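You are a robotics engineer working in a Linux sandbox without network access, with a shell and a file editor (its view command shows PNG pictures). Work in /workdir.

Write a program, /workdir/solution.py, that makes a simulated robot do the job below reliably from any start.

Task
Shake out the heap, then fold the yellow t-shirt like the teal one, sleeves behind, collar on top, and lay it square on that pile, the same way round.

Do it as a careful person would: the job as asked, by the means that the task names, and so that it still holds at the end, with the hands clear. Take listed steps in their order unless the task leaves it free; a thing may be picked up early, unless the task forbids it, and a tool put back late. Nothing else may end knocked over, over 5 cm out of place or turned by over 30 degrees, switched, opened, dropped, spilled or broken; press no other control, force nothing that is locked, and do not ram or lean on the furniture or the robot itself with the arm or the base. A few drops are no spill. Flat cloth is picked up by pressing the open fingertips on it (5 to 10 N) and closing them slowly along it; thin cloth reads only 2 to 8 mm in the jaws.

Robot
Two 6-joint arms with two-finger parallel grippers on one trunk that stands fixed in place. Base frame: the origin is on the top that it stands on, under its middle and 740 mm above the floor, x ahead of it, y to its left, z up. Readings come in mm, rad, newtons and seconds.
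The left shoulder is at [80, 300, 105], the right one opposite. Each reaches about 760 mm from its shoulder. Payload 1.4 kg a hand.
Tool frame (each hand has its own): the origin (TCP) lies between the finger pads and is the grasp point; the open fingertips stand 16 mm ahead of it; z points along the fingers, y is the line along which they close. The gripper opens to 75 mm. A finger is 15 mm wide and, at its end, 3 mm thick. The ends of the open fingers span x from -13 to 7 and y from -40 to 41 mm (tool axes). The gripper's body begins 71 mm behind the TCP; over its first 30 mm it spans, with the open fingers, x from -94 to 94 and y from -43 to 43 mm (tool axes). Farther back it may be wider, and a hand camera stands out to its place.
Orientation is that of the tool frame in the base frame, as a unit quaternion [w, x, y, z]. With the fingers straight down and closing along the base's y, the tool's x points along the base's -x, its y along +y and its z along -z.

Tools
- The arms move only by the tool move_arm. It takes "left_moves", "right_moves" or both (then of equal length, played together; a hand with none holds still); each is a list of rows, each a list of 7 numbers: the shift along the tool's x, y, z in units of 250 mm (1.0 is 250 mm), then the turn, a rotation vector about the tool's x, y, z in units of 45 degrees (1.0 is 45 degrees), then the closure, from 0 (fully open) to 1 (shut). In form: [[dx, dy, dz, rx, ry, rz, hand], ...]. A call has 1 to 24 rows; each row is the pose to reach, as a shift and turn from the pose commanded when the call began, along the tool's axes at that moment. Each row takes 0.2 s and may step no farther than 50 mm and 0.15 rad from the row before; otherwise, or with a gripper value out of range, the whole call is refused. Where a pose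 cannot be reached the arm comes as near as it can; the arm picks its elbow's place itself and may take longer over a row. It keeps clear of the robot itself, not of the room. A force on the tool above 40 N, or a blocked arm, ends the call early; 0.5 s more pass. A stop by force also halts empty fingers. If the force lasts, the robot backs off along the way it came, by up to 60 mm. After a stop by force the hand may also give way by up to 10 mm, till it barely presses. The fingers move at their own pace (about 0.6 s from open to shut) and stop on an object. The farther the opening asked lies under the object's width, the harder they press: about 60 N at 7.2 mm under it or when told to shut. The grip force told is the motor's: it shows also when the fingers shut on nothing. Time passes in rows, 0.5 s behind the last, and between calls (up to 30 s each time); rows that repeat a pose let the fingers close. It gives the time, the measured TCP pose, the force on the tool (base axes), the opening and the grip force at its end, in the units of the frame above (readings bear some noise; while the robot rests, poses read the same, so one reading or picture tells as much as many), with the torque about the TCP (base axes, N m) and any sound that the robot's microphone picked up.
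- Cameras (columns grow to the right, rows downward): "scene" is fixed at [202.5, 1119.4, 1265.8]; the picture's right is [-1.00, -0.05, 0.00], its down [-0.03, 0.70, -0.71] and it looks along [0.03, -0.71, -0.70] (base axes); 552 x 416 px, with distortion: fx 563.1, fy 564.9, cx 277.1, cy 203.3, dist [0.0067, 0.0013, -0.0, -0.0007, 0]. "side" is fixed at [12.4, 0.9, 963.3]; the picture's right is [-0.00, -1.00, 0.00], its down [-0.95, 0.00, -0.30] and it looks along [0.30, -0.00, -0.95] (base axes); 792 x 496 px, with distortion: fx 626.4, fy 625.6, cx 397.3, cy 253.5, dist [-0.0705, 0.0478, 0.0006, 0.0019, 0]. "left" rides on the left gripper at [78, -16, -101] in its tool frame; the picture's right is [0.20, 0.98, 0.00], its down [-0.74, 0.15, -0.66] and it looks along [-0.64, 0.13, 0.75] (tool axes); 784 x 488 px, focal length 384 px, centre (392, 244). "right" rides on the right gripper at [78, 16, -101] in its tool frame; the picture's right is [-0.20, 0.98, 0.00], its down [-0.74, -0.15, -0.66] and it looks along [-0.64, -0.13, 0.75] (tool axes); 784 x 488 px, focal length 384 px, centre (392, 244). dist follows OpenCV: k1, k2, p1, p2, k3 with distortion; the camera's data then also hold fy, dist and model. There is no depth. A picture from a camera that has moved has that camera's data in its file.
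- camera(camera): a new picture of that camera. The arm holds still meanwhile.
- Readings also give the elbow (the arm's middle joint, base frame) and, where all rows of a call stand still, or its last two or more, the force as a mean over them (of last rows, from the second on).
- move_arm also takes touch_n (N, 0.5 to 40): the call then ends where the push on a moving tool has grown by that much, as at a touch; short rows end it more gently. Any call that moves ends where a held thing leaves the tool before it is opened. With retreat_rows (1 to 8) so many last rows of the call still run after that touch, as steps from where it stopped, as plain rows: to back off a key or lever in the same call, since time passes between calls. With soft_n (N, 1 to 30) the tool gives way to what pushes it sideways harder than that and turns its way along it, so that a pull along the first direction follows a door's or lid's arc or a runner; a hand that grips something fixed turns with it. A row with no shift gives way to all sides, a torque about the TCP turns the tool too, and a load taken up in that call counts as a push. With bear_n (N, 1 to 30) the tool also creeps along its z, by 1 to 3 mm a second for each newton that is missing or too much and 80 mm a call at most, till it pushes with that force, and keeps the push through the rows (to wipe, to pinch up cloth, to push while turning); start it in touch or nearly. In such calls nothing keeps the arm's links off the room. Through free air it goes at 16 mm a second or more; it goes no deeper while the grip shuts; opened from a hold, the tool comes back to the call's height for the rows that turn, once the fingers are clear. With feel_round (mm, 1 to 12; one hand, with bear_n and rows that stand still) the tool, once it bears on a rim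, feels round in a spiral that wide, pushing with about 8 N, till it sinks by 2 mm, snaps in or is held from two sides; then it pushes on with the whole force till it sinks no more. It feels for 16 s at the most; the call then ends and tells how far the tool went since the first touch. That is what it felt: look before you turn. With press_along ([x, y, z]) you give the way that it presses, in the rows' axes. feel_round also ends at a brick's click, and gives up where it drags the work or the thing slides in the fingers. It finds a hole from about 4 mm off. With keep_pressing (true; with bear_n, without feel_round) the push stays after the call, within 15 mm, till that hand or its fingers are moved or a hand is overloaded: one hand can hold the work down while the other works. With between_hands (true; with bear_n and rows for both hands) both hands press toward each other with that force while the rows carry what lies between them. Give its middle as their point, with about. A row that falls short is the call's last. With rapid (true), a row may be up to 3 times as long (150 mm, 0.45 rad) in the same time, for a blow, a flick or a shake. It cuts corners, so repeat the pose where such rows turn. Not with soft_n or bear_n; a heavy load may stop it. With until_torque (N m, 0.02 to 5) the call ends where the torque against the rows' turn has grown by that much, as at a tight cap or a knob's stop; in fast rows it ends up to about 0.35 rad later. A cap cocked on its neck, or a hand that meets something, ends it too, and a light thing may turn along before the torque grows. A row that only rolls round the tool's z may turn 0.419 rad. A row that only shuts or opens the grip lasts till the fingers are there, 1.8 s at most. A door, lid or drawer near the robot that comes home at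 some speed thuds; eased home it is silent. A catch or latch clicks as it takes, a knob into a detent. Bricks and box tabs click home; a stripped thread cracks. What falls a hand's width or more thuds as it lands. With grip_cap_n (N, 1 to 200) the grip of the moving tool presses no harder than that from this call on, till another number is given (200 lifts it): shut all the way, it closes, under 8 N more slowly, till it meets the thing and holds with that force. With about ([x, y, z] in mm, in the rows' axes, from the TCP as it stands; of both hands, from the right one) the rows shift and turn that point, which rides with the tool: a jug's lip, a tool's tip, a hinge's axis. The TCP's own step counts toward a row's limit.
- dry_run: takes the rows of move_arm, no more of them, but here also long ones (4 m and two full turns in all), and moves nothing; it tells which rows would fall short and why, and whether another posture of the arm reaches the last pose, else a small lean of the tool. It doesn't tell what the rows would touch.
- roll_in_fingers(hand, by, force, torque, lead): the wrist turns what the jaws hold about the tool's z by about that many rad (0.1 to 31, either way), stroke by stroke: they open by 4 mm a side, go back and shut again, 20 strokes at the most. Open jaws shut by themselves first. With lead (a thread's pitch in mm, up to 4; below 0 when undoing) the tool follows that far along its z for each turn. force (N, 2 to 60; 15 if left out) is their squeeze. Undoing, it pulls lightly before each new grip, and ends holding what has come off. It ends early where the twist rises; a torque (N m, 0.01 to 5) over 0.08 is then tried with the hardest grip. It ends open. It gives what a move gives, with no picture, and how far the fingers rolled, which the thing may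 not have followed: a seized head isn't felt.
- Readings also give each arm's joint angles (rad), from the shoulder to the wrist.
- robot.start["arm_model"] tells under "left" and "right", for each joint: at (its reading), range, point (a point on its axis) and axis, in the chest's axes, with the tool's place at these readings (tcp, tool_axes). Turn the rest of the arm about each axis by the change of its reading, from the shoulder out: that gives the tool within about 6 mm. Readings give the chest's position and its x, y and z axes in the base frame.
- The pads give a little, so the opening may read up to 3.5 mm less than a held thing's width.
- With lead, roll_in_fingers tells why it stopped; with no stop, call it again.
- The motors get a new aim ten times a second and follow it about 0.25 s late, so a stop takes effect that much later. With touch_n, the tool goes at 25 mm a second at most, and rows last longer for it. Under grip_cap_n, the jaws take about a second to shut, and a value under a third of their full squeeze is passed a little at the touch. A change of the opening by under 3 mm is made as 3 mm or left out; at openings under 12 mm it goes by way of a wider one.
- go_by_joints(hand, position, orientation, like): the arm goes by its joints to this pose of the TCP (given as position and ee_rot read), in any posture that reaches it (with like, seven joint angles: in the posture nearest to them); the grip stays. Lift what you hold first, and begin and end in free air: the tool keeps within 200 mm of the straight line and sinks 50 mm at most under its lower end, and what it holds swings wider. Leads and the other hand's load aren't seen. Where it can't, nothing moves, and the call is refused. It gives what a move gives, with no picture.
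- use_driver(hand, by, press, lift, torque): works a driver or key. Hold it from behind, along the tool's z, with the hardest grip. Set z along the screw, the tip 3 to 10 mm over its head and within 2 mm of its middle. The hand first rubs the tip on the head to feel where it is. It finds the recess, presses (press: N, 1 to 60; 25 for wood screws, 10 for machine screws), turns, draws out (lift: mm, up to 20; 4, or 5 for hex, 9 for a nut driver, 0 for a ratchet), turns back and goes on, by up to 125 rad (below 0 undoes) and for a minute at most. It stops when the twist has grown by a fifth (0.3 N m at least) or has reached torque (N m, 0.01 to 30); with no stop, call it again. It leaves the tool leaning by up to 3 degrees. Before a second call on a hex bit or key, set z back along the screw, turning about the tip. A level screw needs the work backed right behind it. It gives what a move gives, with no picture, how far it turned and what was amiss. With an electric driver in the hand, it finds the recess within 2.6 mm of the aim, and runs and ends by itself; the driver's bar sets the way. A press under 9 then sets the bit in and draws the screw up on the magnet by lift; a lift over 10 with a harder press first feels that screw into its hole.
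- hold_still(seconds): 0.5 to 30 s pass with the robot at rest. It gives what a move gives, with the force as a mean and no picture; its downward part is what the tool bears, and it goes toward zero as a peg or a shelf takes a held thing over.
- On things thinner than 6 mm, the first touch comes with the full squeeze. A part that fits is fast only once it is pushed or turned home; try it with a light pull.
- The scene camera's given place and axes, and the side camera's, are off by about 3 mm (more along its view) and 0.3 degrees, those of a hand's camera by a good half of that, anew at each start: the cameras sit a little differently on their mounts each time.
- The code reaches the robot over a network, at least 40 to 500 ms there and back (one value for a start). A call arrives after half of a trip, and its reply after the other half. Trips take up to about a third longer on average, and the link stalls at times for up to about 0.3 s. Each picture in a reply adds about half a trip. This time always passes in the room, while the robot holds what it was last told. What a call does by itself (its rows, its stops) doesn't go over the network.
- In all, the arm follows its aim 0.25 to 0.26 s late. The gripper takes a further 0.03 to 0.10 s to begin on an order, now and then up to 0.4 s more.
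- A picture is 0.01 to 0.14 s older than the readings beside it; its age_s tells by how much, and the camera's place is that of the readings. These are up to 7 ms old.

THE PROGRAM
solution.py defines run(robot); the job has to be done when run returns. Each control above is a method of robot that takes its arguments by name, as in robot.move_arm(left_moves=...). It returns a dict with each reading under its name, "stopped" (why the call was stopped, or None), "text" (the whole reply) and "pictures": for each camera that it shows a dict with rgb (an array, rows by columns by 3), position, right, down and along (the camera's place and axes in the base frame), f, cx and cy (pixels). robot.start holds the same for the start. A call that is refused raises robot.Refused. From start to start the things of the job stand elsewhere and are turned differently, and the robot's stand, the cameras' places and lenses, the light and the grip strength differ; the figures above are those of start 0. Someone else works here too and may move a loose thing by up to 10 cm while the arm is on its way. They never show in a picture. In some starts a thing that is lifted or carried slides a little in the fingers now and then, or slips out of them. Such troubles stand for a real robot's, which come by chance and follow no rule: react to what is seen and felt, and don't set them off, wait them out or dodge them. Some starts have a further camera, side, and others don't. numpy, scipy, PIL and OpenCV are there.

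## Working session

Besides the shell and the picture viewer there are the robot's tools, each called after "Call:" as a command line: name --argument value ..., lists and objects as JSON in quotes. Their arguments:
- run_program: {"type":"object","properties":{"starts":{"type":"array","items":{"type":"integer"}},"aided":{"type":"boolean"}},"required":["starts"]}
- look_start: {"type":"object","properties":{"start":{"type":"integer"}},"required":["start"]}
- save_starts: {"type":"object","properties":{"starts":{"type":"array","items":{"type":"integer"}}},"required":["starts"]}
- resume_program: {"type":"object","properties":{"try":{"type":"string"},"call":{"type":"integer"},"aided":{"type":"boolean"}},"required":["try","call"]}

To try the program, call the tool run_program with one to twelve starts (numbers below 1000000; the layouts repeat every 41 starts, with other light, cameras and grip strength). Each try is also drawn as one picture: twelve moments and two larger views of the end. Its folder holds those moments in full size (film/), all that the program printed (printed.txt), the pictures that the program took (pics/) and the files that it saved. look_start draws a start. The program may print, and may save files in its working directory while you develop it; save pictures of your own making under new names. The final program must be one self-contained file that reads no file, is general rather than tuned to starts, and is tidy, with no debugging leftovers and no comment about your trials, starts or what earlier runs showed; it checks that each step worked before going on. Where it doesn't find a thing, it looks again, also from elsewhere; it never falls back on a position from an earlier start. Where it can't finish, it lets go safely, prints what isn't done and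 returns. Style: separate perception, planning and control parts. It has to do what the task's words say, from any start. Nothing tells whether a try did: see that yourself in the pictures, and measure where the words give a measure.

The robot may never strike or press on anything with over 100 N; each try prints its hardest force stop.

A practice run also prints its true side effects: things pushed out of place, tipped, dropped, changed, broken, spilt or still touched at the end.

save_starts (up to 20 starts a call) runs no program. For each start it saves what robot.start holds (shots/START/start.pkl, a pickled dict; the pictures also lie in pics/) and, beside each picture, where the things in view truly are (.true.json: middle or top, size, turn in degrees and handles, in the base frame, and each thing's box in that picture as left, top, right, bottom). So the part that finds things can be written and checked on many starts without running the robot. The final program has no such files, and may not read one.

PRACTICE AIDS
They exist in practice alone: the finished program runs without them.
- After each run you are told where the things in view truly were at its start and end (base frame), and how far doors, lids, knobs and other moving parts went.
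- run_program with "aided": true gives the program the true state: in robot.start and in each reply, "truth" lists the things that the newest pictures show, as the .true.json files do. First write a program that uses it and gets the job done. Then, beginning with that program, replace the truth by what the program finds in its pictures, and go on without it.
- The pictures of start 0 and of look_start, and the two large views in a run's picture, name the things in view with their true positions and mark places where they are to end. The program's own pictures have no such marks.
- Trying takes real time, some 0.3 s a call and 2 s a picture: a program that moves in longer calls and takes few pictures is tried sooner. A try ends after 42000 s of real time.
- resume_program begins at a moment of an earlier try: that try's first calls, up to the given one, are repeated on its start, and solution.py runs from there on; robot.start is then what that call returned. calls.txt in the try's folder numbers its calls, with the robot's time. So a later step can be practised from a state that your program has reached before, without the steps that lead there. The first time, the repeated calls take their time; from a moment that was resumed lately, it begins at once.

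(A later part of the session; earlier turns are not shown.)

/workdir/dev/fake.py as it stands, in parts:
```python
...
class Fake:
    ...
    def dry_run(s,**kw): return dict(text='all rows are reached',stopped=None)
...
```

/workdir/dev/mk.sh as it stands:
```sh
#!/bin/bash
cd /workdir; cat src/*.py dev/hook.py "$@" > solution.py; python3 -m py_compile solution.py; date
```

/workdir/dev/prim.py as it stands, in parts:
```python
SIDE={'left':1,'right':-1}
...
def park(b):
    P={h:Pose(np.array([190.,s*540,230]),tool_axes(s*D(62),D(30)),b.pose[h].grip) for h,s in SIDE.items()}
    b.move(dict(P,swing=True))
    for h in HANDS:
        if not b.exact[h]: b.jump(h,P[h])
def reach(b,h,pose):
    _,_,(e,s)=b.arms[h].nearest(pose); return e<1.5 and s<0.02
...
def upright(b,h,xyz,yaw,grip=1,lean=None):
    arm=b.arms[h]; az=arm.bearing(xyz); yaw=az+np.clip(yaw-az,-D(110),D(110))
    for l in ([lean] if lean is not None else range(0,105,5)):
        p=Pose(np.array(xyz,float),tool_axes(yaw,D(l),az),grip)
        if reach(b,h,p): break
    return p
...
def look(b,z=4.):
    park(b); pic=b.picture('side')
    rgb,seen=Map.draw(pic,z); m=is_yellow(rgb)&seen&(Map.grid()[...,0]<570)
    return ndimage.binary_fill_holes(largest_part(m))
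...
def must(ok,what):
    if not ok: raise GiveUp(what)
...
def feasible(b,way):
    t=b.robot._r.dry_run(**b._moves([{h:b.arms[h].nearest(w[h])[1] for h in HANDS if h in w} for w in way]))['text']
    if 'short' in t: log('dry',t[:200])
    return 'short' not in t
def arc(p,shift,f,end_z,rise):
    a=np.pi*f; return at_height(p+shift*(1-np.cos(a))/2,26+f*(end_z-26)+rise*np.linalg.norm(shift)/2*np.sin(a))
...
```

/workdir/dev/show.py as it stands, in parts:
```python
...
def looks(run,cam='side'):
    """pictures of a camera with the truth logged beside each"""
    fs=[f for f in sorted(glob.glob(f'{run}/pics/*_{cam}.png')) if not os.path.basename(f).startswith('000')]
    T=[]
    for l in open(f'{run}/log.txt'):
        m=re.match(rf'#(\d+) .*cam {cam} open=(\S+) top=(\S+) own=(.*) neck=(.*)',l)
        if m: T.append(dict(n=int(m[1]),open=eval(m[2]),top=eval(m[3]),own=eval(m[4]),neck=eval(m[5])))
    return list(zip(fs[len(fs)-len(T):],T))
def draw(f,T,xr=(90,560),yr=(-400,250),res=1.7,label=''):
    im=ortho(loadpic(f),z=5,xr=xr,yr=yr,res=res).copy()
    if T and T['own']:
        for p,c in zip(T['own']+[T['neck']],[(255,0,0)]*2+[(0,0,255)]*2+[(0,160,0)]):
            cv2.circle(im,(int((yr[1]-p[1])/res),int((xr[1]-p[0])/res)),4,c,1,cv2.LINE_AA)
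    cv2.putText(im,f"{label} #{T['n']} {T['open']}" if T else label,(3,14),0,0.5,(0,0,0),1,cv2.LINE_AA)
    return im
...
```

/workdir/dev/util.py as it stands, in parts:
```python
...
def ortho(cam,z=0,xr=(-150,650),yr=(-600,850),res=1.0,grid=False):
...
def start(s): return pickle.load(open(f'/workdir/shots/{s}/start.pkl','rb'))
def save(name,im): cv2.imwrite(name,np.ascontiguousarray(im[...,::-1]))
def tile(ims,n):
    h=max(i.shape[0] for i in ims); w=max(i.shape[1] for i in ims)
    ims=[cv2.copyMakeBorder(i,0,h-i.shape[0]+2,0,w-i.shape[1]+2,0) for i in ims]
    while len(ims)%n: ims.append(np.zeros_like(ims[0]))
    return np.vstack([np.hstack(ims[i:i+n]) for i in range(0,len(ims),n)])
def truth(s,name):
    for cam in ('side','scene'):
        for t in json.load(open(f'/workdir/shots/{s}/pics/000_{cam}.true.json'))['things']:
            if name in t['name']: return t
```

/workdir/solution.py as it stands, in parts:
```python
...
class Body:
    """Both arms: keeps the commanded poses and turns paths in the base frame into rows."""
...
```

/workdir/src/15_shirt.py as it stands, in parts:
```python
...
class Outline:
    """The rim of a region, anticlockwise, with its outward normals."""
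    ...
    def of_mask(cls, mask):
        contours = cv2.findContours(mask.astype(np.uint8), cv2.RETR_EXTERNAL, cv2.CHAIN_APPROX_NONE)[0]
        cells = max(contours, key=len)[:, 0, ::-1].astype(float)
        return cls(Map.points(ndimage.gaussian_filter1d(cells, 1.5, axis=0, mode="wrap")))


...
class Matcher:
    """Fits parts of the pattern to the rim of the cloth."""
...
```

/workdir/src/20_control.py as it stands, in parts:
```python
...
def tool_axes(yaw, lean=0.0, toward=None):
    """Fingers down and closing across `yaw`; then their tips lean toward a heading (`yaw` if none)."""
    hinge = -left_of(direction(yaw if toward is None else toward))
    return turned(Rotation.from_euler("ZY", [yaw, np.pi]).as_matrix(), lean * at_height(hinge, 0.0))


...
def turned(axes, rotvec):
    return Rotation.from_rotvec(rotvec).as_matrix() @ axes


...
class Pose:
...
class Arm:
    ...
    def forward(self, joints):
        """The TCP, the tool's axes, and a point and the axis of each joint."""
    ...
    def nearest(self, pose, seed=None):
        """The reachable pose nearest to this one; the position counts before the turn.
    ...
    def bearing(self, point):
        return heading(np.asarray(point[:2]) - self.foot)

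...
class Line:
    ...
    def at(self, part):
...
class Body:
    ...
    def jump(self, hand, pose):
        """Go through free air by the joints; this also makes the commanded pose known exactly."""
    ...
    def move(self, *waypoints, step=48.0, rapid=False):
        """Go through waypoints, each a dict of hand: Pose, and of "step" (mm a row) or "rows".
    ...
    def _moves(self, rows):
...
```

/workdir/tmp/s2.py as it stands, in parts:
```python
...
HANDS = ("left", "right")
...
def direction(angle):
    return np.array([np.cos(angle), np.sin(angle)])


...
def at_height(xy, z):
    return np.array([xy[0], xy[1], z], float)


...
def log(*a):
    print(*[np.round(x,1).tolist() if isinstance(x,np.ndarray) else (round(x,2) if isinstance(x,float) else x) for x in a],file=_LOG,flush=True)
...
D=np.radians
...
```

View /workdir/tmp/a.png

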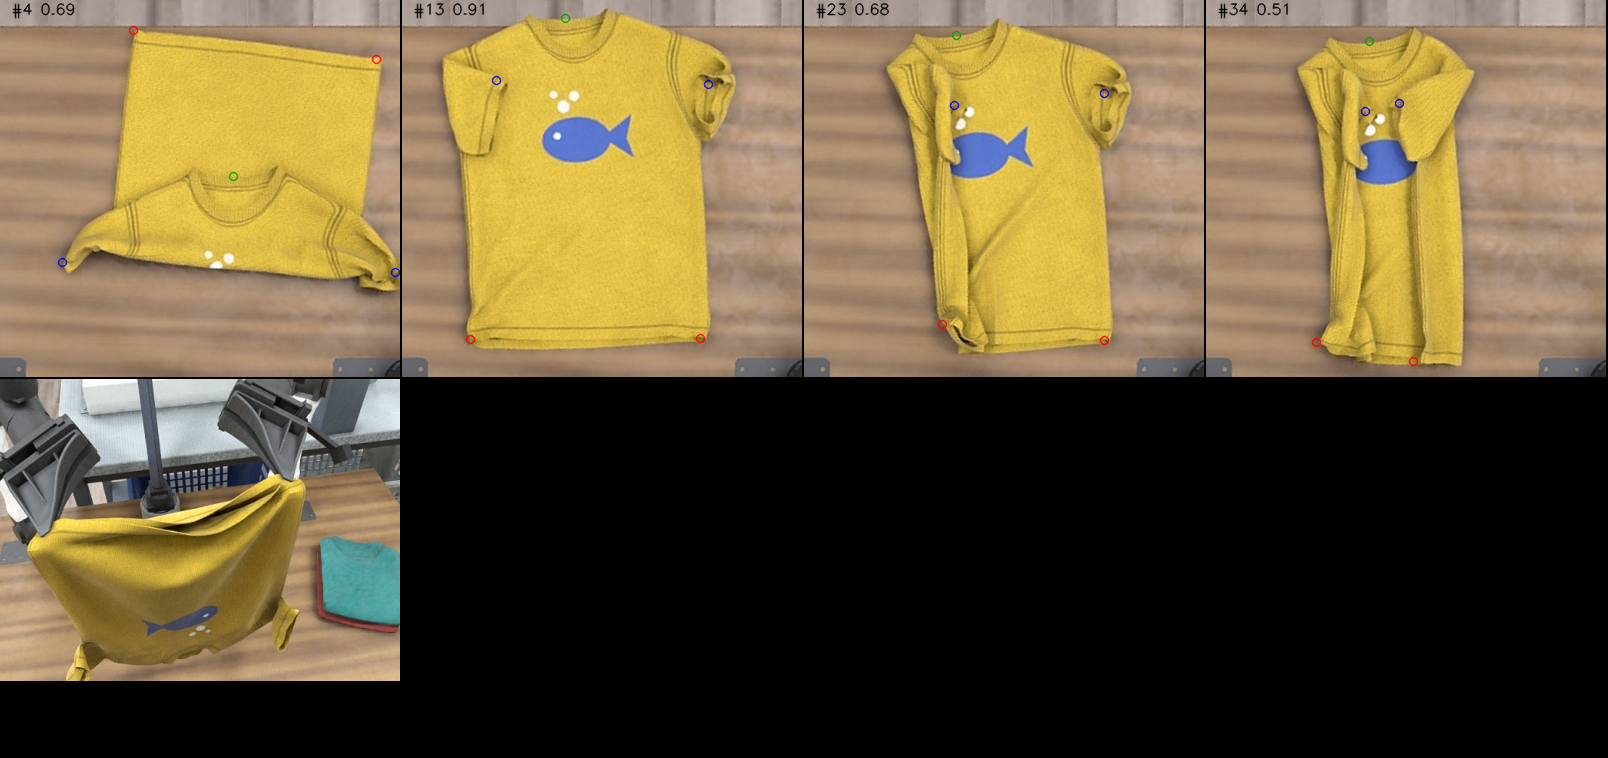

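```bash
cd /workdir && cat > dev/e10.py <<'EOF'
def sweep(b,pl,z,u0=320,u1=280,v0=62,v1=275,lean=20):
    def W(u,v,z,**kw): return dict({h:Pose(at_height(pl.at((u,v),s),z),tool_axes(-s*D(15),D(lean),-s*D(70)),1) for h,s in SIDE.items()},**kw)
    must(b.move(W(u0,200,110,swing=True)),'to sweep')
    way=[W(u0,v0,70),W(u0,v0,z,rows=3),W(u1,v1,z,step=20),W(u1,v1+10,90)]
    must(feasible(b,way),'dry'); must(b.move(*way),'sweep')
def job(robot,b):
    m=look(b)
    for z in (19,14,9):
        pl=Matcher(Outline.of_mask(m)).fit(Cut.BODY); log('pl',pl.origin,pl.up,pl.score)
        sweep(b,pl,z); m=look(b)
EOF
dev/mk.sh dev/prim.py dev/e10.py && python3 dev/fake.py 8 017 13 | cut -c1-200 | head -20
```

```text
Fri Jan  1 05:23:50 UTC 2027Traceback (most recent call last):
  File "/workdir/dev/fake.py", line 38, in <module>
    solution.run(Fake(n,*sys.argv[2:])); print(open('log.txt').read() if os.path.exists('log.txt') else '')
    ^^^^^^^^^^^^
AttributeError: module 'solution' has no attribute 'run'
```

```bash
cd /workdir && head -5 dev/e8.py >> dev/prim.py && sed -i '$ d' dev/prim.py && tail -6 dev/prim.py && dev/mk.sh dev/prim.py dev/e10.py && python3 dev/fake.py 8 017 13 | cut -c1-200 | head -20
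```

```text
def look_pile(b):
    b.move({'left':Pose(np.array([200,40,200.]),tool_axes(D(-60),D(30)),0.3),'swing':True}); b.picture('side')
def run(robot):
    robot=Spy(robot); b=Body(robot)
    try: job(robot,b)
    except GiveUp as e: log('GIVEUP',e); print('giveup',e); let_go(b,{h:(0,0) for h in HANDS},up=50); look(b)
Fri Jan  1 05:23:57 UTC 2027
#1 t=2.5 real 0 move_arm n=9 | l [190, 540, 230] gap 75.0 F [0, 1, 0] | r [190, -540, 230] gap 75.0 F [0, 0, -1]  
#2 t=4.5 real 0 go_by_joints n=0 | l [190, 540, 230] gap 75.0 F [0, 1, 0]  
#3 t=6.5 real 0 go_by_joints n=0 | r [190, -540, 230] gap 75.0 F [0, 0, -1]  
#4 t=6.5 cam side open=0.2 top=111.0 own=[[119, 141, 15], [120, -158, 14], [450, -169, 18], [456, 107, 13]] neck=[536, 17, 1]
pl [110.8, -16.1] [1.0, 0.1] 1.0
#5 t=9.6 real 0 move_arm n=12 | l [422, 193, 110] gap 4 F [0, 1, 0] | r [439, -192, 110] gap 4 F [0, 0, -1]  
#6 t=14.1 real 0 move_arm n=19 | l [378, 273, 90] gap 4 F [0, 1, 0] | r [403, -276, 90] gap 4 F [0, 0, -1]  
#7 t=17.0 real 0 move_arm n=11 | l [190, 540, 230] gap 4 F [0, 1, 0] | r [190, -540, 230] gap 4 F [0, 0, -1]  
#8 t=17.0 cam side open=0.2 top=111.0 own=[[119, 141, 15], [120, -158, 14], [450, -169, 18], [456, 107, 13]] neck=[536, 17, 1]
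pl [110.8, -16.1] [1.0, 0.1] 1.0
#9 t=20.1 real 0 move_arm n=12 | l [422, 193, 110] gap 4 F [0, 1, 0] | r [439, -192, 110] gap 4 F [0, 0, -1]  
#10 t=24.6 real 0 move_arm n=19 | l [378, 273, 90] gap 4 F [0, 1, 0] | r [403, -276, 90] gap 4 F [0, 0, -1]  
#11 t=27.5 real 0 move_arm n=11 | l [190, 540, 230] gap 4 F [0, 1, 0] | r [190, -540, 230] gap 4 F [0, 0, -1]  
#12 t=27.5 cam side open=0.2 top=111.0 own=[[119, 141, 15], [120, -158, 14], [450, -169, 18], [456, 107, 13]] neck=[536, 17, 1]
pl [110.8, -16.1] [1.0, 0.1] 1.0
#13 t=30.6 real 0 move_arm n=12 | l [422, 193, 110] gap 4 F [0, 1, 0] | r [439, -192, 110] gap 4 F [0, 0, -1]  
#14 t=35.1 real 0 move_arm n=19 | l [378, 273, 90] gap 4 F [0, 1, 0] | r [403, -276, 90] gap 4 F [0, 0, -1]  
#15 t=38.0 real 0 move_arm n=11 | l [190, 540, 230] gap 4 F [0, 1, 0] | r [190, -540, 230] gap 4 F [0, 0, -1]  
#16 t=38.0 cam side open=0.2 top=111.0 own=[[119, 141, 15], [120, -158, 14], [450, -169, 18], [456, 107, 13]] neck=[536, 17, 1]
```

Call:
resume_program --try "017_start8" --call 40 --aided true

```text
start 8: the program ran to its end; ended at 145 s after 20 calls; force stops 0; side effects: child tee is still touched; picture: runs/018_start8/film.png
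truly, at the start (base frame, mm): yellow t-shirt middle [333.0, -221.0, 32.0], its own corners (two of the hem, then the upper outer ends) [[254.0, -225.0, 1.0], [326.0, -216.0, 1.0], [382.0, -319.0, 1.0], [278.0, -144.0, 1.0]], the middle of its top edge [417.0, -243.0, 5.0], 20% lying open; folded teal t-shirt middle [300.0, 417.0, 31.0], turned 68.0 degrees; folded red t-shirt middle [301.0, 409.0, 10.0], turned 66.0 degrees
truly, at the end (base frame, mm): yellow t-shirt middle [237.0, -323.0, 5.0], its own corners (two of the hem, then the upper outer ends) [[320.0, -92.0, 15.0], [79.0, -173.0, 13.0], [120.0, -499.0, 0.0], [421.0, -265.0, 21.0]], the middle of its top edge [305.0, -471.0, 2.0], 69% lying open; folded teal t-shirt middle [300.0, 417.0, 31.0], turned 68.0 degrees; folded red t-shirt middle [301.0, 409.0, 10.0], turned 66.0 degrees
```

```bash
cd /workdir && cut -c1-230 runs/018_start8/log.txt && python3 - <<'EOF'
import sys; sys.path.insert(0,'/workdir/dev')
from show import *
run=glob.glob('/workdir/runs/018*')[0]
save('/workdir/tmp/a.png',tile([draw(f,T,res=1.6,xr=(50,570),yr=(-520,300)) for f,T in looks(run)],3))
EOF
```

```text
#1 t=96.0 real 1 move_arm n=1 | l [190, 540, 229] gap 16.0 F [-1, -1, -2] | r [190, -540, 229] gap 15.6 F [0, 3, -2] 
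#2 t=97.0 real 1 go_by_joints n=0 | l [190, 540, 229] gap 16.0 F [0, -1, -2] 
#3 t=98.1 real 1 go_by_joints n=0 | r [190, -540, 229] gap 15.6 F [-1, 1, -1] 
#4 t=None cam side open=0.91 top=33.0 own=[[119, 141, 15], [120, -158, 14], [450, -169, 18], [456, 107, 13]] neck=[536, 17, 1]
pl [110.8, -16.2] [1.0, 0.1] 1.0
#5 t=102.2 real 3 move_arm n=12 | l [422, 197, 114] gap 0.0 F [-2, 1, -1] | r [437, -197, 112] gap 0.0 F [-3, 0, 0] 
#6 t=107.3 real 64 move_arm n=19 | l [375, 273, 82] gap 0.0 F [1, 0, 0] | r [400, -272, 86] gap 0.0 F [-1, 1, -1] 
#7 t=110.4 real 5 move_arm n=11 | l [192, 538, 226] gap 0.0 F [0, 0, -1] | r [193, -538, 224] gap 0.0 F [0, 0, -1] 
#8 t=None cam side open=0.89 top=33.0 own=[[203, 85, 15], [102, -173, 13], [394, -324, 18], [487, 66, 24]] neck=[536, -178, 1]
pl [149.2, -44.9] [0.9, -0.4] 0.91
#9 t=115.9 real 4 move_arm n=19 | l [496, 9, 114] gap 0.0 F [-6, 3, -2] | r [368, -344, 112] gap 0.0 F [-4, 1, -1] 
#10 t=121.0 real 76 move_arm n=19 | l [483, 90, 81] gap 0.0 F [-2, 0, -1] | r [308, -394, 85] gap 0.0 F [-2, 2, -1] 
#11 t=125.2 real 61 move_arm n=16 | l [194, 542, 232] gap 0.0 F [2, 1, 2] | r [192, -537, 224] gap 0.0 F [-1, 0, -2] 
#12 t=None cam side open=0.79 top=35.0 own=[[254, 10, 15], [85, -181, 13], [301, -428, 18], [457, -69, 20]] neck=[468, -316, 2]
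pl [191.1, -74.0] [0.7, -0.7] 0.53
#13 t=131.8 real 92 move_arm n=24 | l [570, -59, 124] gap 0.0 F [-5, 3, -1] | r [250, -449, 122] gap 0.0 F [0, -1, 1] 
#14 t=133.1 real 20 move_arm n=2 | l [539, -150, 114] gap 0.0 F [-7, 4, -1] | r [252, -441, 113] gap 0.0 F [0, -2, 1] 
#15 t=138.3 real 33 move_arm n=19 | l [568, -68, 78] gap 0.0 F [-4, 1, -2] | r [169, -467, 86] gap 0.0 F [0, 2, -1] 
#16 t=144.1 real 21 move_arm n=23 | l [195, 541, 229] gap 0.0 F [2, 0, -1] | r [191, -537, 224] gap 0.0 F [0, 0, 0] 
#17 t=None cam side open=0.69 top=36.0 own=[[320, -92, 15], [79, -173, 13], [120, -499, 0], [421, -265, 21]] neck=[305, -471, 2]
```

View /workdir/tmp/a.png

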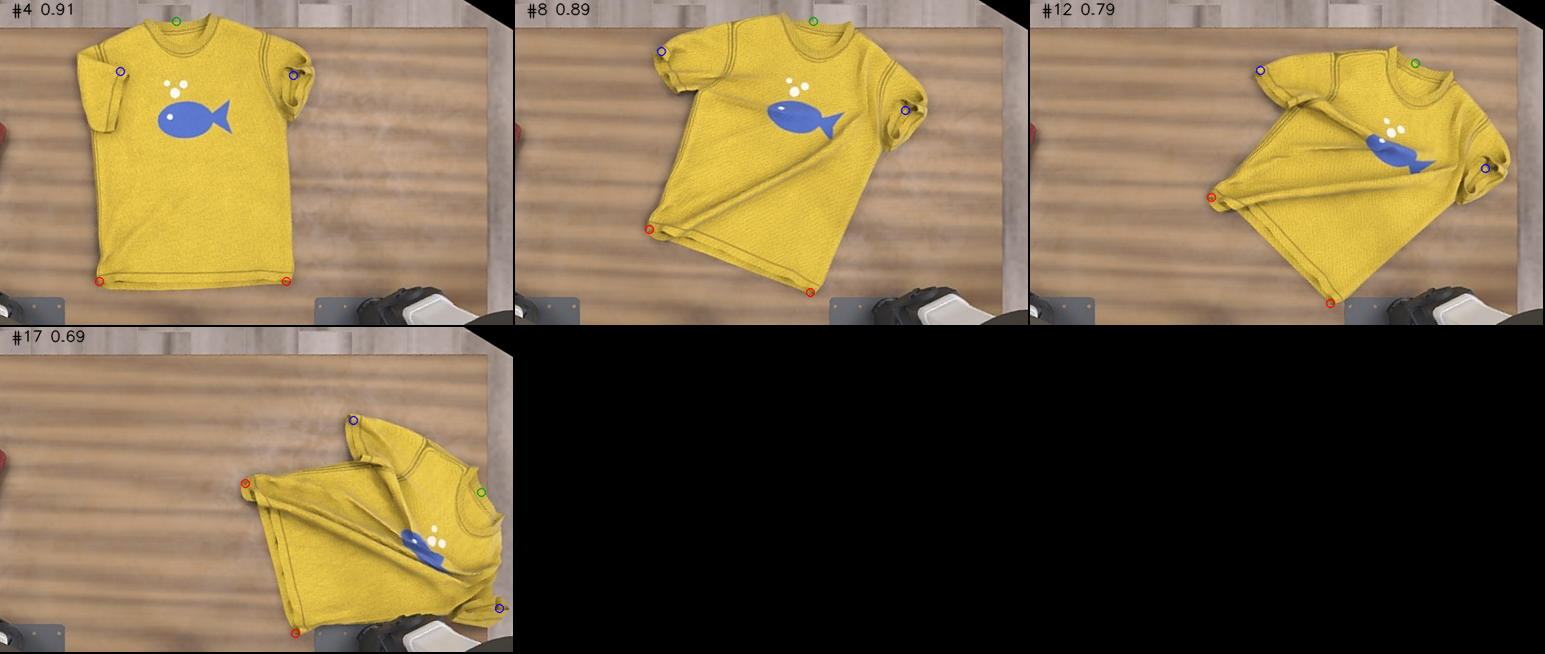

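```bash
cd /workdir && python3 - <<'EOF'
import sys; sys.path.insert(0,'/workdir/dev')
from show import *
ims=[]
for run in sorted(glob.glob('/workdir/runs/009*')):
    L=[x for x in looks(run) if (x[1]['top'] or 0)<150]
    row=[draw(f,T,res=2.6,xr=(70,570),yr=(-420,260),label=run.split('start')[-1]) for f,T in L[:3]]
    ims+=row
save('/workdir/tmp/a.png',tile(ims,6))
EOF
grep -n "def hang_drag" -A14 runs/009_start8/solution.py
```

```text
414:def hang_drag(b,h,p,d,x=330.):
415-    """d points into the cloth"""
416-    q=p+d*14; yaw,lean=grasp_axes(b,h,q,heading(d))
417-    pinch(b,{h:(q,yaw,lean)})
418-    s=SIDE[h]; y0,y1=((130,-310) if h=='right' else (-260,150))
419-    P=lambda y,z,l: Pose(np.array([x,y,z]),tool_axes(b.arms[h].bearing((x,y)),D(l)),1)
420-    b.move({h:P(q[1]*0.5+y0*0.5,400,65)},{h:P(y0,500,90)},{h:P(y0+s*60,380,70)},{h:P(y1,32,10)})
421-    let_go(b,[h],(0,s*30))
422-def depth_in(m,p):
423-    c=Map.cells(p).round().astype(int); return float(ndimage.distance_transform_edt(m)[c[0],c[1]]*Map.CELL)
424-def lay_two(b,pl,pr,dl,dr,width,style,yc=-60.,drop=400,probe=(),xn=135,inset=16):
425-    ql,qr=pl+dl*inset,pr+dr*inset
426-    gl=grasp_axes(b,'left',ql,heading(dl)); gr=grasp_axes(b,'right',qr,heading(dr))
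427-    log('two',pl,pr,gl,gr,width,style)
428-    if gl is None or gr is None: return False
```

View /workdir/tmp/a.png

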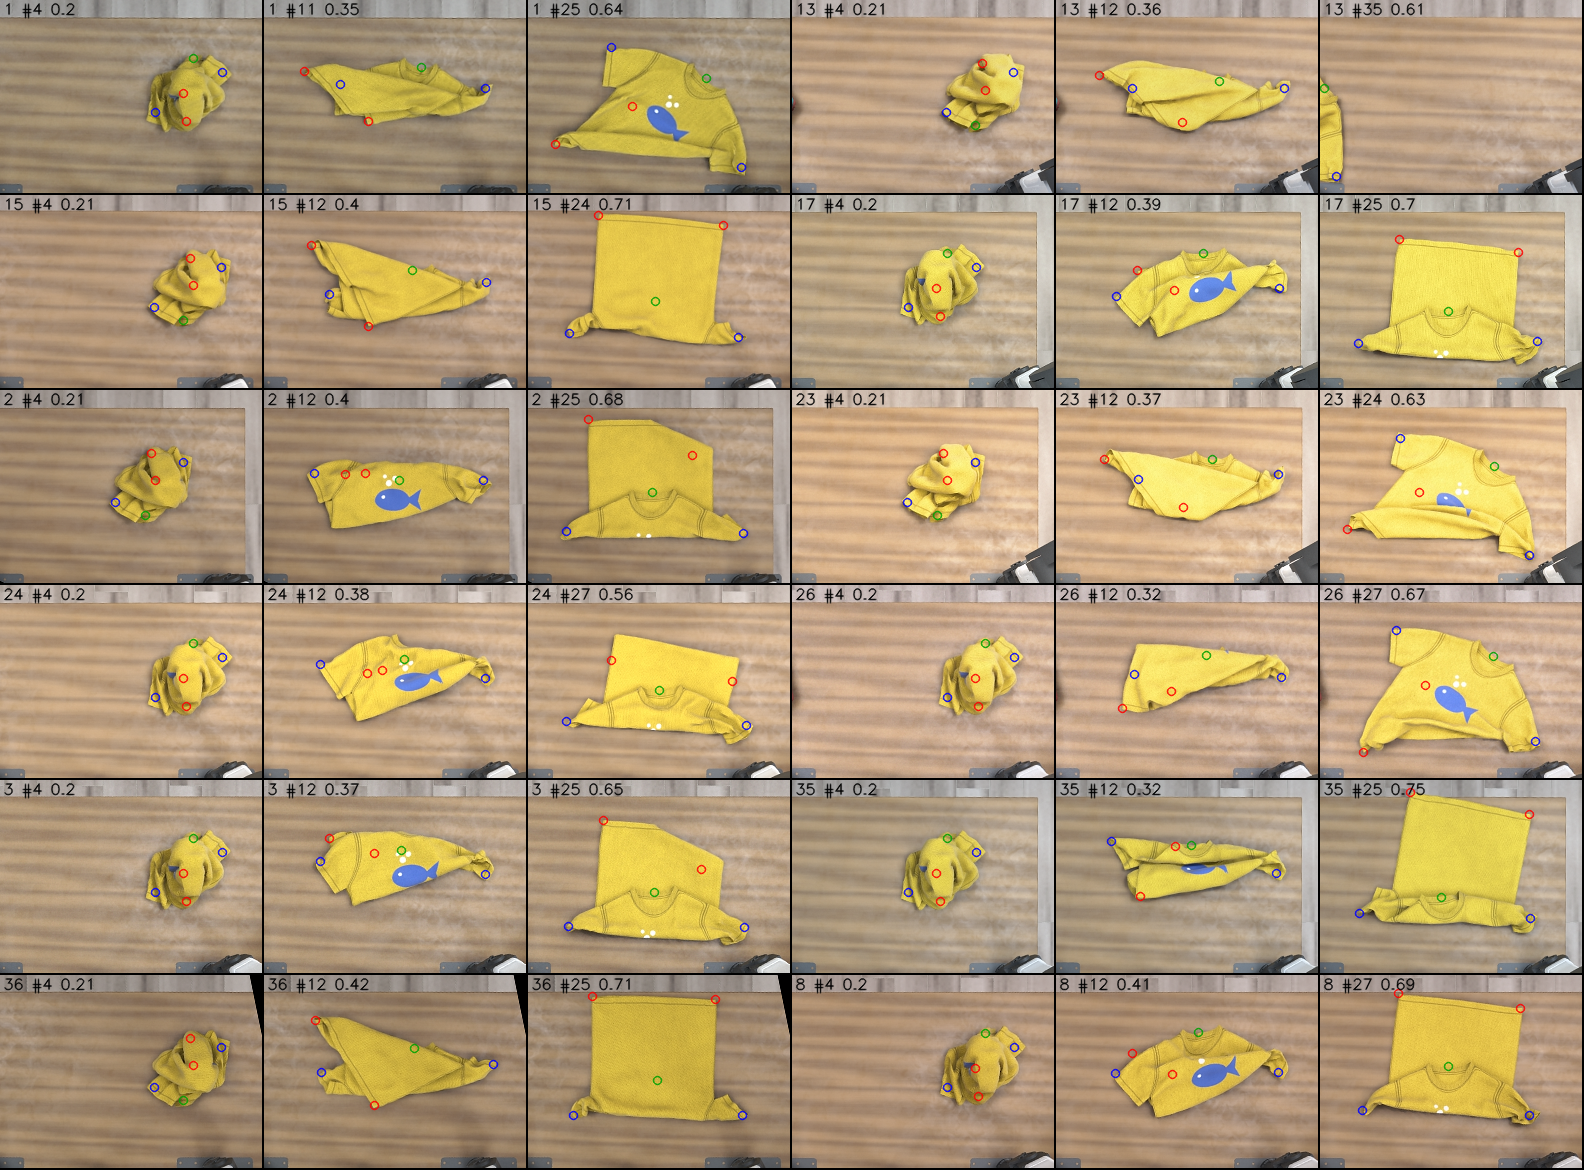

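```bash
cd /workdir && cat > dev/e11.py <<'EOF'
def dry(b,way):
    t=b.robot._r.dry_run(**b._moves([{h:b.arms[h].nearest(w[h])[1] for h in HANDS if h in w} for w in way]))['text']
    m=re.search(r'(left|right) hand would fall short: row ([\d, ]+) \(row \d+: (.*?); short by ([\d.]+)',t)
    bad=[h[0] for w in way for h in HANDS if h in w and not reach(b,h,w[h])]
    return (f"{m[1][0]}{m[2].split(',')[0]}{'A' if 'other' in m[3] else 'B' if 'body' in m[3] else 'R'}" if m else 'ok')+('*' if bad else '')
def job(robot,b):
    for s in (1,-1):
        far='left' if s>0 else 'right'; near='right' if s>0 else 'left'
        b.move({near:Pose(np.array([200.,-s*60,200]),tool_axes(s*D(70),D(20)),.4),far:Pose(np.array([440.,s*300,200]),tool_axes(0,D(20)),.4),'swing':True})
        for h in HANDS: b.jump(h,b.pose[h])
        for y0,y1,lean in ((80,0,28),(80,40,28),(45,-20,25),(45,0,25),(20,0,25),(0,0,25),(180,180,20),(180,135,20),(160,135,20),(135,135,20)):
            out=[]
            for x in (125,145,165):
                for off in (-20,0,20,40):
                    way=[]
                    for f,z,k in ((0,80,0),(0,5,0),(.3,0,0),(.6,0,0),(1,0,0),(1,34,30),(1,90,30)):
                        pn=arc(np.array([x,s*(145+off)]),-s*Y*107,f,30,.9); pf=arc(np.array([x+360,s*(170+off)]),-s*Y*160,f,34,.75)
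                        if z: pn[2]=pf[2]=z
                        pn[1]-=s*k; pf[1]-=s*k
                        way.append({near:Pose(pn,tool_axes(s*D(y0+f*(y1-y0)),D(lean),b.arms[near].bearing(pn)),1),far:upright(b,far,pf,s*D(-30+60*f))})
                    out.append(dry(b,way))
                out.append('|')
            log('side',s,y0,y1,lean,' '.join(out))
        park(b)
    b.move({h:Pose(np.array([220.,s*170,200]),tool_axes(-s*D(70),D(20)),.4) for h,s in SIDE.items()}|{'swing':True})
    for h in HANDS: b.jump(h,b.pose[h])
    for yaw,lean in ((90,30),(90,20),(60,30),(60,20),(45,20),(20,15),(0,15),(120,30),(135,25)):
        out=[]
        for x in (125,145):
            for v in (45,55,65,75):
                way=[]
                for f,z in ((0,80),(0,5),(.25,0),(.5,0),(.75,0),(1,0)):
                    w={}
                    for h,s in SIDE.items():
                        p=arc(np.array([x,s*v]),X*385,f,44,.6)
                        if z: p[2]=z
                        a=tool_axes(-s*D(yaw),D(lean),-s*np.pi/2)
                        for l in range(0,60,5):
                            q=Pose(p,turned(a,-D(l)*np.array([0,1,0])),1)
                            if reach(b,h,q): break
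                        w[h]=q
                    way.append(w)
                out.append(dry(b,way))
            out.append('|')
        log('half',yaw,lean,' '.join(out))
    park(b)
    b.move({'left':Pose(np.array([300.,380,250]),tool_axes(D(90),0),.4),'swing':True}); b.jump('left',b.pose['left'])
    for z in (65,280):
      for az in (20,70):
        for rel in (90,-90):
          for lean in (0,-20,-40):
            out=[]
            for r in (60,80,100,120,140,160):
                p=at_height(b.arms['left'].foot+r*direction(D(az)),z); q=Pose(p,tool_axes(D(az+rel),D(lean),D(az)),1)
                j=b.arms['left'].nearest(q)[0]; el=b.arms['left'].forward(j)[2][2]
                out.append(dry(b,[{'left':Pose(at_height(b.arms['left'].foot+250*direction(D(az)),z+30),tool_axes(D(az+rel)),1)},{'left':q}])+f"({el[0]:.0f})")
            log('carry',z,az,rel,lean,' '.join(out))
EOF
dev/mk.sh dev/prim.py dev/e11.py && timeout 500 python3 dev/fake.py 8 | cut -c1-200 | grep -v "^#" | head -70
```

```text
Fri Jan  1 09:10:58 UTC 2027
side 1 80 0 28 ok ok ok ok | ok ok ok ok | ok ok ok ok |
side 1 80 40 28 ok ok ok ok | ok ok ok ok | ok ok ok ok |
side 1 45 -20 25 ok ok ok ok | ok ok ok ok | ok ok ok ok |
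side 1 45 0 25 ok ok ok ok | ok ok ok ok | ok ok ok ok |
side 1 20 0 25 ok ok ok ok | ok ok ok ok | ok ok ok ok |
side 1 0 0 25 ok ok ok ok | ok ok ok ok | ok ok ok ok |
side 1 180 180 20 ok ok ok ok | ok ok ok ok | ok ok ok ok |
side 1 180 135 20 ok ok ok ok | ok ok ok ok | ok ok ok ok |
side 1 160 135 20 ok ok ok ok | ok ok ok ok | ok ok ok ok |
side 1 135 135 20 ok ok ok ok | ok ok ok ok | ok ok ok ok |
side -1 80 0 28 ok ok ok ok | ok ok ok ok | ok ok ok ok |
side -1 80 40 28 ok ok ok ok | ok ok ok ok | ok ok ok ok |
side -1 45 -20 25 ok ok ok ok | ok ok ok ok | ok ok ok ok |
side -1 45 0 25 ok ok ok ok | ok ok ok ok | ok ok ok ok |
side -1 20 0 25 ok ok ok ok | ok ok ok ok | ok ok ok ok |
side -1 0 0 25 ok ok ok ok | ok ok ok ok | ok ok ok ok |
side -1 180 180 20 ok ok ok ok | ok ok ok ok | ok ok ok ok |
side -1 180 135 20 ok ok ok ok | ok ok ok ok | ok ok ok ok |
side -1 160 135 20 ok ok ok ok | ok ok ok ok | ok ok ok ok |
side -1 135 135 20 ok ok ok ok | ok ok ok ok | ok ok ok ok |
half 90 30 ok ok ok ok | ok ok ok ok |
half 90 20 ok ok ok ok | ok ok ok ok |
half 60 30 ok ok ok ok | ok ok ok ok |
half 60 20 ok ok ok ok | ok ok ok ok |
half 45 20 ok ok ok ok | ok ok ok ok |
half 20 15 ok ok ok ok | ok ok ok ok |
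half 0 15 ok ok ok ok | ok ok ok ok |
half 120 30 ok ok ok ok | ok ok ok ok |
half 135 25 ok ok ok ok | ok ok ok ok |
carry 65 20 90 0 ok(-38) ok(-46) ok(-43) ok(-34) ok(-22) ok(-7)
carry 65 20 90 -20 ok(-15) ok(-1) ok(15) ok(31) ok(48) ok(65)
carry 65 20 90 -40 ok*(41) ok*(56) ok*(72) ok*(87) ok*(100) ok*(112)
carry 65 20 -90 0 ok(-110) ok(-99) ok(-83) ok(-64) ok(-43) ok(-22)
carry 65 20 -90 -20 ok(-39) ok(-17) ok(4) ok(25) ok(46) ok(66)
carry 65 20 -90 -40 ok*(36) ok*(55) ok*(74) ok*(91) ok*(106) ok*(119)
carry 65 70 90 0 ok(109) ok(85) ok(69) ok(60) ok(55) ok(53)
carry 65 70 90 -20 ok(61) ok(57) ok(56) ok(56) ok(58) ok(61)
carry 65 70 90 -40 ok*(60) ok*(60) ok*(62) ok*(64) ok*(67) ok*(70)
carry 65 70 -90 0 ok(-87) ok(-61) ok(-39) ok(-19) ok(-3) ok(12)
carry 65 70 -90 -20 ok(-4) ok(13) ok(28) ok(41) ok(52) ok(63)
carry 65 70 -90 -40 ok*(45) ok*(57) ok*(68) ok*(77) ok*(84) ok*(91)
carry 280 20 90 0 ok*(-113) ok*(-109) ok*(-114) ok*(-103) ok*(-85) ok*(-60)
carry 280 20 90 -20 ok*(-67) ok*(-64) ok*(-115) ok*(-71) ok*(-60) ok*(-44)
carry 280 20 90 -40 ok*(157) ok*(-101) ok*(-115) ok*(-94) ok*(-88) ok*(-71)
carry 280 20 -90 0 ok*(-172) ok*(-162) ok*(-144) ok*(-128) ok*(-113) ok*(-94)
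carry 280 20 -90 -20 ok*(-161) ok*(-152) ok*(-142) ok*(-126) ok*(-108) ok*(-88)
carry 280 20 -90 -40 ok*(-8) ok*(-145) ok*(-137) ok*(-122) ok*(-104) ok*(-87)
carry 280 70 90 0 ok*(67) ok*(62) ok*(32) ok*(31) ok*(40) ok*(58)
carry 280 70 90 -20 ok*(126) ok*(118) ok*(29) ok*(78) ok*(73) ok*(76)
carry 280 70 90 -40 ok*(248) ok*(67) ok*(26) ok*(38) ok*(25) ok*(32)
carry 280 70 -90 0 ok*(-94) ok*(-84) ok*(-49) ok*(-38) ok*(-39) ok*(-37)
carry 280 70 -90 -20 ok*(-132) ok*(-119) ok*(-47) ok*(-73) ok*(-58) ok*(-47)
carry 280 70 -90 -40 ok*(-161) ok*(-131) ok*(-107) ok*(-42) ok*(-19) ok*(-12)
```

```bash
cd /workdir && sed -i 's/for z in (65,280):/for z in (65,):/; s/for lean in (0,-20,-40):/for lean in (0,-15,-28):/' dev/e11.py && dev/mk.sh dev/prim.py dev/e11.py && python3 - <<'EOF'
import sys,os; sys.path.insert(0,'/workdir/dev'); sys.path.insert(0,'/workdir'); os.makedirs('/workdir/tmp/fake_start8',exist_ok=True); os.chdir('/workdir/tmp/fake_start8')
from fake import Fake
from solution import *
b=Body(Fake(8))
for z in (100,150,200,260,300,340):
    out=[]
    for r in (120,160,200,250,300,350,400,450):
        p=upright(b,'left',at_height(b.arms['left'].foot+r*X,z),D(90)); out.append(int(round(np.degrees(np.arccos(-p.axes[2,2])))))
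    print(z,out)
EOF
```

```text
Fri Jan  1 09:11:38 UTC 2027
100 [0, 0, 0, 0, 0, 0, 0, 0]
150 [10, 5, 0, 0, 0, 0, 5, 10]
200 [100, 20, 15, 10, 10, 10, 15, 15]
260 [100, 35, 25, 25, 20, 20, 25, 25]
300 [70, 50, 35, 30, 30, 30, 30, 35]
340 [70, 100, 45, 40, 35, 35, 35, 40]
```

Call:
run_program --starts '[8]' --aided true

```text
start 8: the program ran to its end; ended at 207 s after 403 calls; force stops 0; side effects: none; picture: runs/019_start8/film.png
truly, at the start (base frame, mm): yellow t-shirt middle [333.0, -221.0, 32.0], its own corners (two of the hem, then the upper outer ends) [[254.0, -225.0, 1.0], [326.0, -216.0, 1.0], [382.0, -319.0, 1.0], [278.0, -144.0, 1.0]], the middle of its top edge [417.0, -243.0, 5.0], 20% lying open; folded teal t-shirt middle [300.0, 417.0, 31.0], turned 68.0 degrees; folded red t-shirt middle [301.0, 409.0, 10.0], turned 66.0 degrees
truly, at the end (base frame, mm): yellow t-shirt middle [333.0, -221.0, 32.0], its own corners (two of the hem, then the upper outer ends) [[254.0, -225.0, 1.0], [326.0, -216.0, 1.0], [382.0, -319.0, 1.0], [278.0, -144.0, 1.0]], the middle of its top edge [417.0, -243.0, 5.0], 20% lying open; folded teal t-shirt middle [300.0, 417.0, 31.0], turned 68.0 degrees; folded red t-shirt middle [301.0, 409.0, 10.0], turned 66.0 degrees
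```

```bash
cd /workdir; grep -v "^#" runs/019_start8/log.txt | cut -c1-200
```

```text
side 1 80 0 28 ok ok ok l3A | ok ok ok l3A | ok ok ok l2A |
side 1 80 40 28 ok ok ok r2B | ok ok ok l3A | ok ok ok l2A |
side 1 45 -20 25 ok ok ok r1A | ok ok ok l1A | ok ok ok l2A |
side 1 45 0 25 ok ok ok r1A | ok ok ok l1A | ok ok ok l2A |
side 1 20 0 25 ok ok ok ok | ok ok ok ok | ok ok ok r1A |
side 1 0 0 25 ok ok ok ok | ok ok ok ok | ok ok ok ok |
side 1 180 180 20 r5B r5B r2B r2B | ok ok ok r2B | ok ok ok r2B |
side 1 180 135 20 r6B r6B r2B r2B | ok ok ok r2B | ok ok ok r2B |
side 1 160 135 20 r6B r6B r2B r2B | ok ok ok r2A | ok ok ok ok |
side 1 135 135 20 r6B r6B ok l3A | ok ok ok l3A | ok ok ok l1A |
side -1 80 0 28 ok ok ok l2B | ok ok ok l2A | ok ok ok l1A |
side -1 80 40 28 ok ok ok l2B | ok ok ok l2A | ok ok ok l1A |
side -1 45 -20 25 ok ok ok ok | ok ok ok l1A | ok ok ok l1A |
side -1 45 0 25 ok ok ok ok | ok ok ok l1A | ok ok ok l1A |
side -1 20 0 25 ok ok ok ok | ok ok ok ok | ok ok ok l1A |
side -1 0 0 25 ok ok ok ok | ok ok ok ok | ok ok ok ok |
side -1 180 180 20 l5B l5B l2B l2B | ok ok ok l2B | ok ok ok l2B |
side -1 180 135 20 l6B l6B l2B l2B | ok ok ok l2B | ok ok ok l2B |
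side -1 160 135 20 l6B l6B l2B l2B | ok ok ok l2A | ok ok ok ok |
side -1 135 135 20 l6B l6B ok l2A | ok ok ok l1A | ok ok ok l1A |
half 90 30 l1A ok l2B l2B | l1A ok ok ok |
half 90 20 l1A l1A l1A l1A | l1A l1A l1A l1A |
half 60 30 ok ok l2B l2B | ok ok ok l2B |
half 60 20 l1A l1A l1A ok | l1A l1A l1A ok |
half 45 20 l1A l1A l1A ok | l1A l1A l1A ok |
half 20 15 ok l1A l1A ok | l1A l1A l2A ok |
half 0 15 l1A ok ok ok | l1A ok ok ok |
half 120 30 ok ok ok ok | ok ok ok ok |
half 135 25 l1A ok ok ok | l1A ok ok ok |
carry 65 20 90 0 l2B(-38) l2B(-46) l2B(-43) ok(-34) ok(-22) ok(-7)
carry 65 20 90 -15 l2B(-28) l2B(-17) ok(-3) ok(13) ok(30) ok(47)
carry 65 20 90 -28 l2B(11) l2B(28) ok(44) ok(62) ok(79) ok(96)
carry 65 20 -90 0 l2B(-110) l2B(-99) l2B(-83) ok(-64) ok(-43) ok(-22)
carry 65 20 -90 -15 l2B(-60) l2B(-40) ok(-19) ok(3) ok(24) ok(44)
carry 65 20 -90 -28 l2B(-1) l2B(20) ok(41) ok(62) ok(81) ok(101)
carry 65 70 90 0 l2B(109) l2B(85) l2B(69) l2B(60) ok(55) ok(53)
carry 65 70 90 -15 l2B(67) l2B(59) l2B(56) l2B(55) ok(56) ok(58)
carry 65 70 90 -28 l2B(58) l2B(57) ok(58) ok(60) ok(63) ok(67)
carry 65 70 -90 0 l2B(-87) l2B(-61) l2B(-39) l2B(-19) ok(-3) ok(12)
carry 65 70 -90 -15 l2B(-22) l2B(-4) l2B(13) l2B(27) ok(40) ok(52)
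carry 65 70 -90 -28 l2B(23) l2B(37) ok(50) ok(61) ok(71) ok(81)
```

```bash
cd /workdir && python3 - <<'EOF'
import sys; sys.path.insert(0,'/workdir/dev')
from show import *
rows=[]
for s in range(41):
    t=truth(s,'teal'); rows.append((s,*t['centre'][:2],t['yaw']-90))
print(' '.join(f"{s}:({x:.0f},{y:.0f},{a:.0f})" for s,x,y,a in rows))
ims=[]
for s in (0,3,4,5,7,13,15,17,23,26):
    st=start(s); t=truth(s,'teal'); x,y=t['centre'][:2]
    for cam in ('side','scene'):
        ims.append(ortho(st['pictures'][cam],z=42,xr=(x-170,x+170),yr=(y-160,y+160),res=1.3).copy())
        cv2.putText(ims[-1],f'{s} {cam}',(3,14),0,0.5,(255,255,255),1)
save('tmp/a.png',tile(ims,6))
EOF
```

```text
0:(245,495,4) 1:(330,400,-24) 2:(244,514,5) 3:(259,434,6) 4:(299,368,-8) 5:(216,504,3) 6:(324,461,-2) 7:(287,424,22) 8:(300,417,-22) 9:(284,352,29) 10:(326,460,27) 11:(283,356,18) 12:(285,349,19) 13:(322,374,31) 14:(189,538,-14) 15:(267,451,12) 16:(340,322,-20) 17:(213,540,-20) 18:(220,561,-11) 19:(216,532,22) 20:(245,505,-20) 21:(287,423,-19) 22:(337,322,27) 23:(244,570,-20) 24:(284,406,-25) 25:(260,313,7) 26:(335,362,11) 27:(333,407,26) 28:(349,468,15) 29:(224,482,13) 30:(324,399,-17) 31:(351,460,-1) 32:(277,357,6) 33:(205,565,3) 34:(230,536,-17) 35:(215,517,-13) 36:(297,417,22) 37:(203,531,14) 38:(344,441,19) 39:(287,433,10) 40:(229,481,-8)
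```

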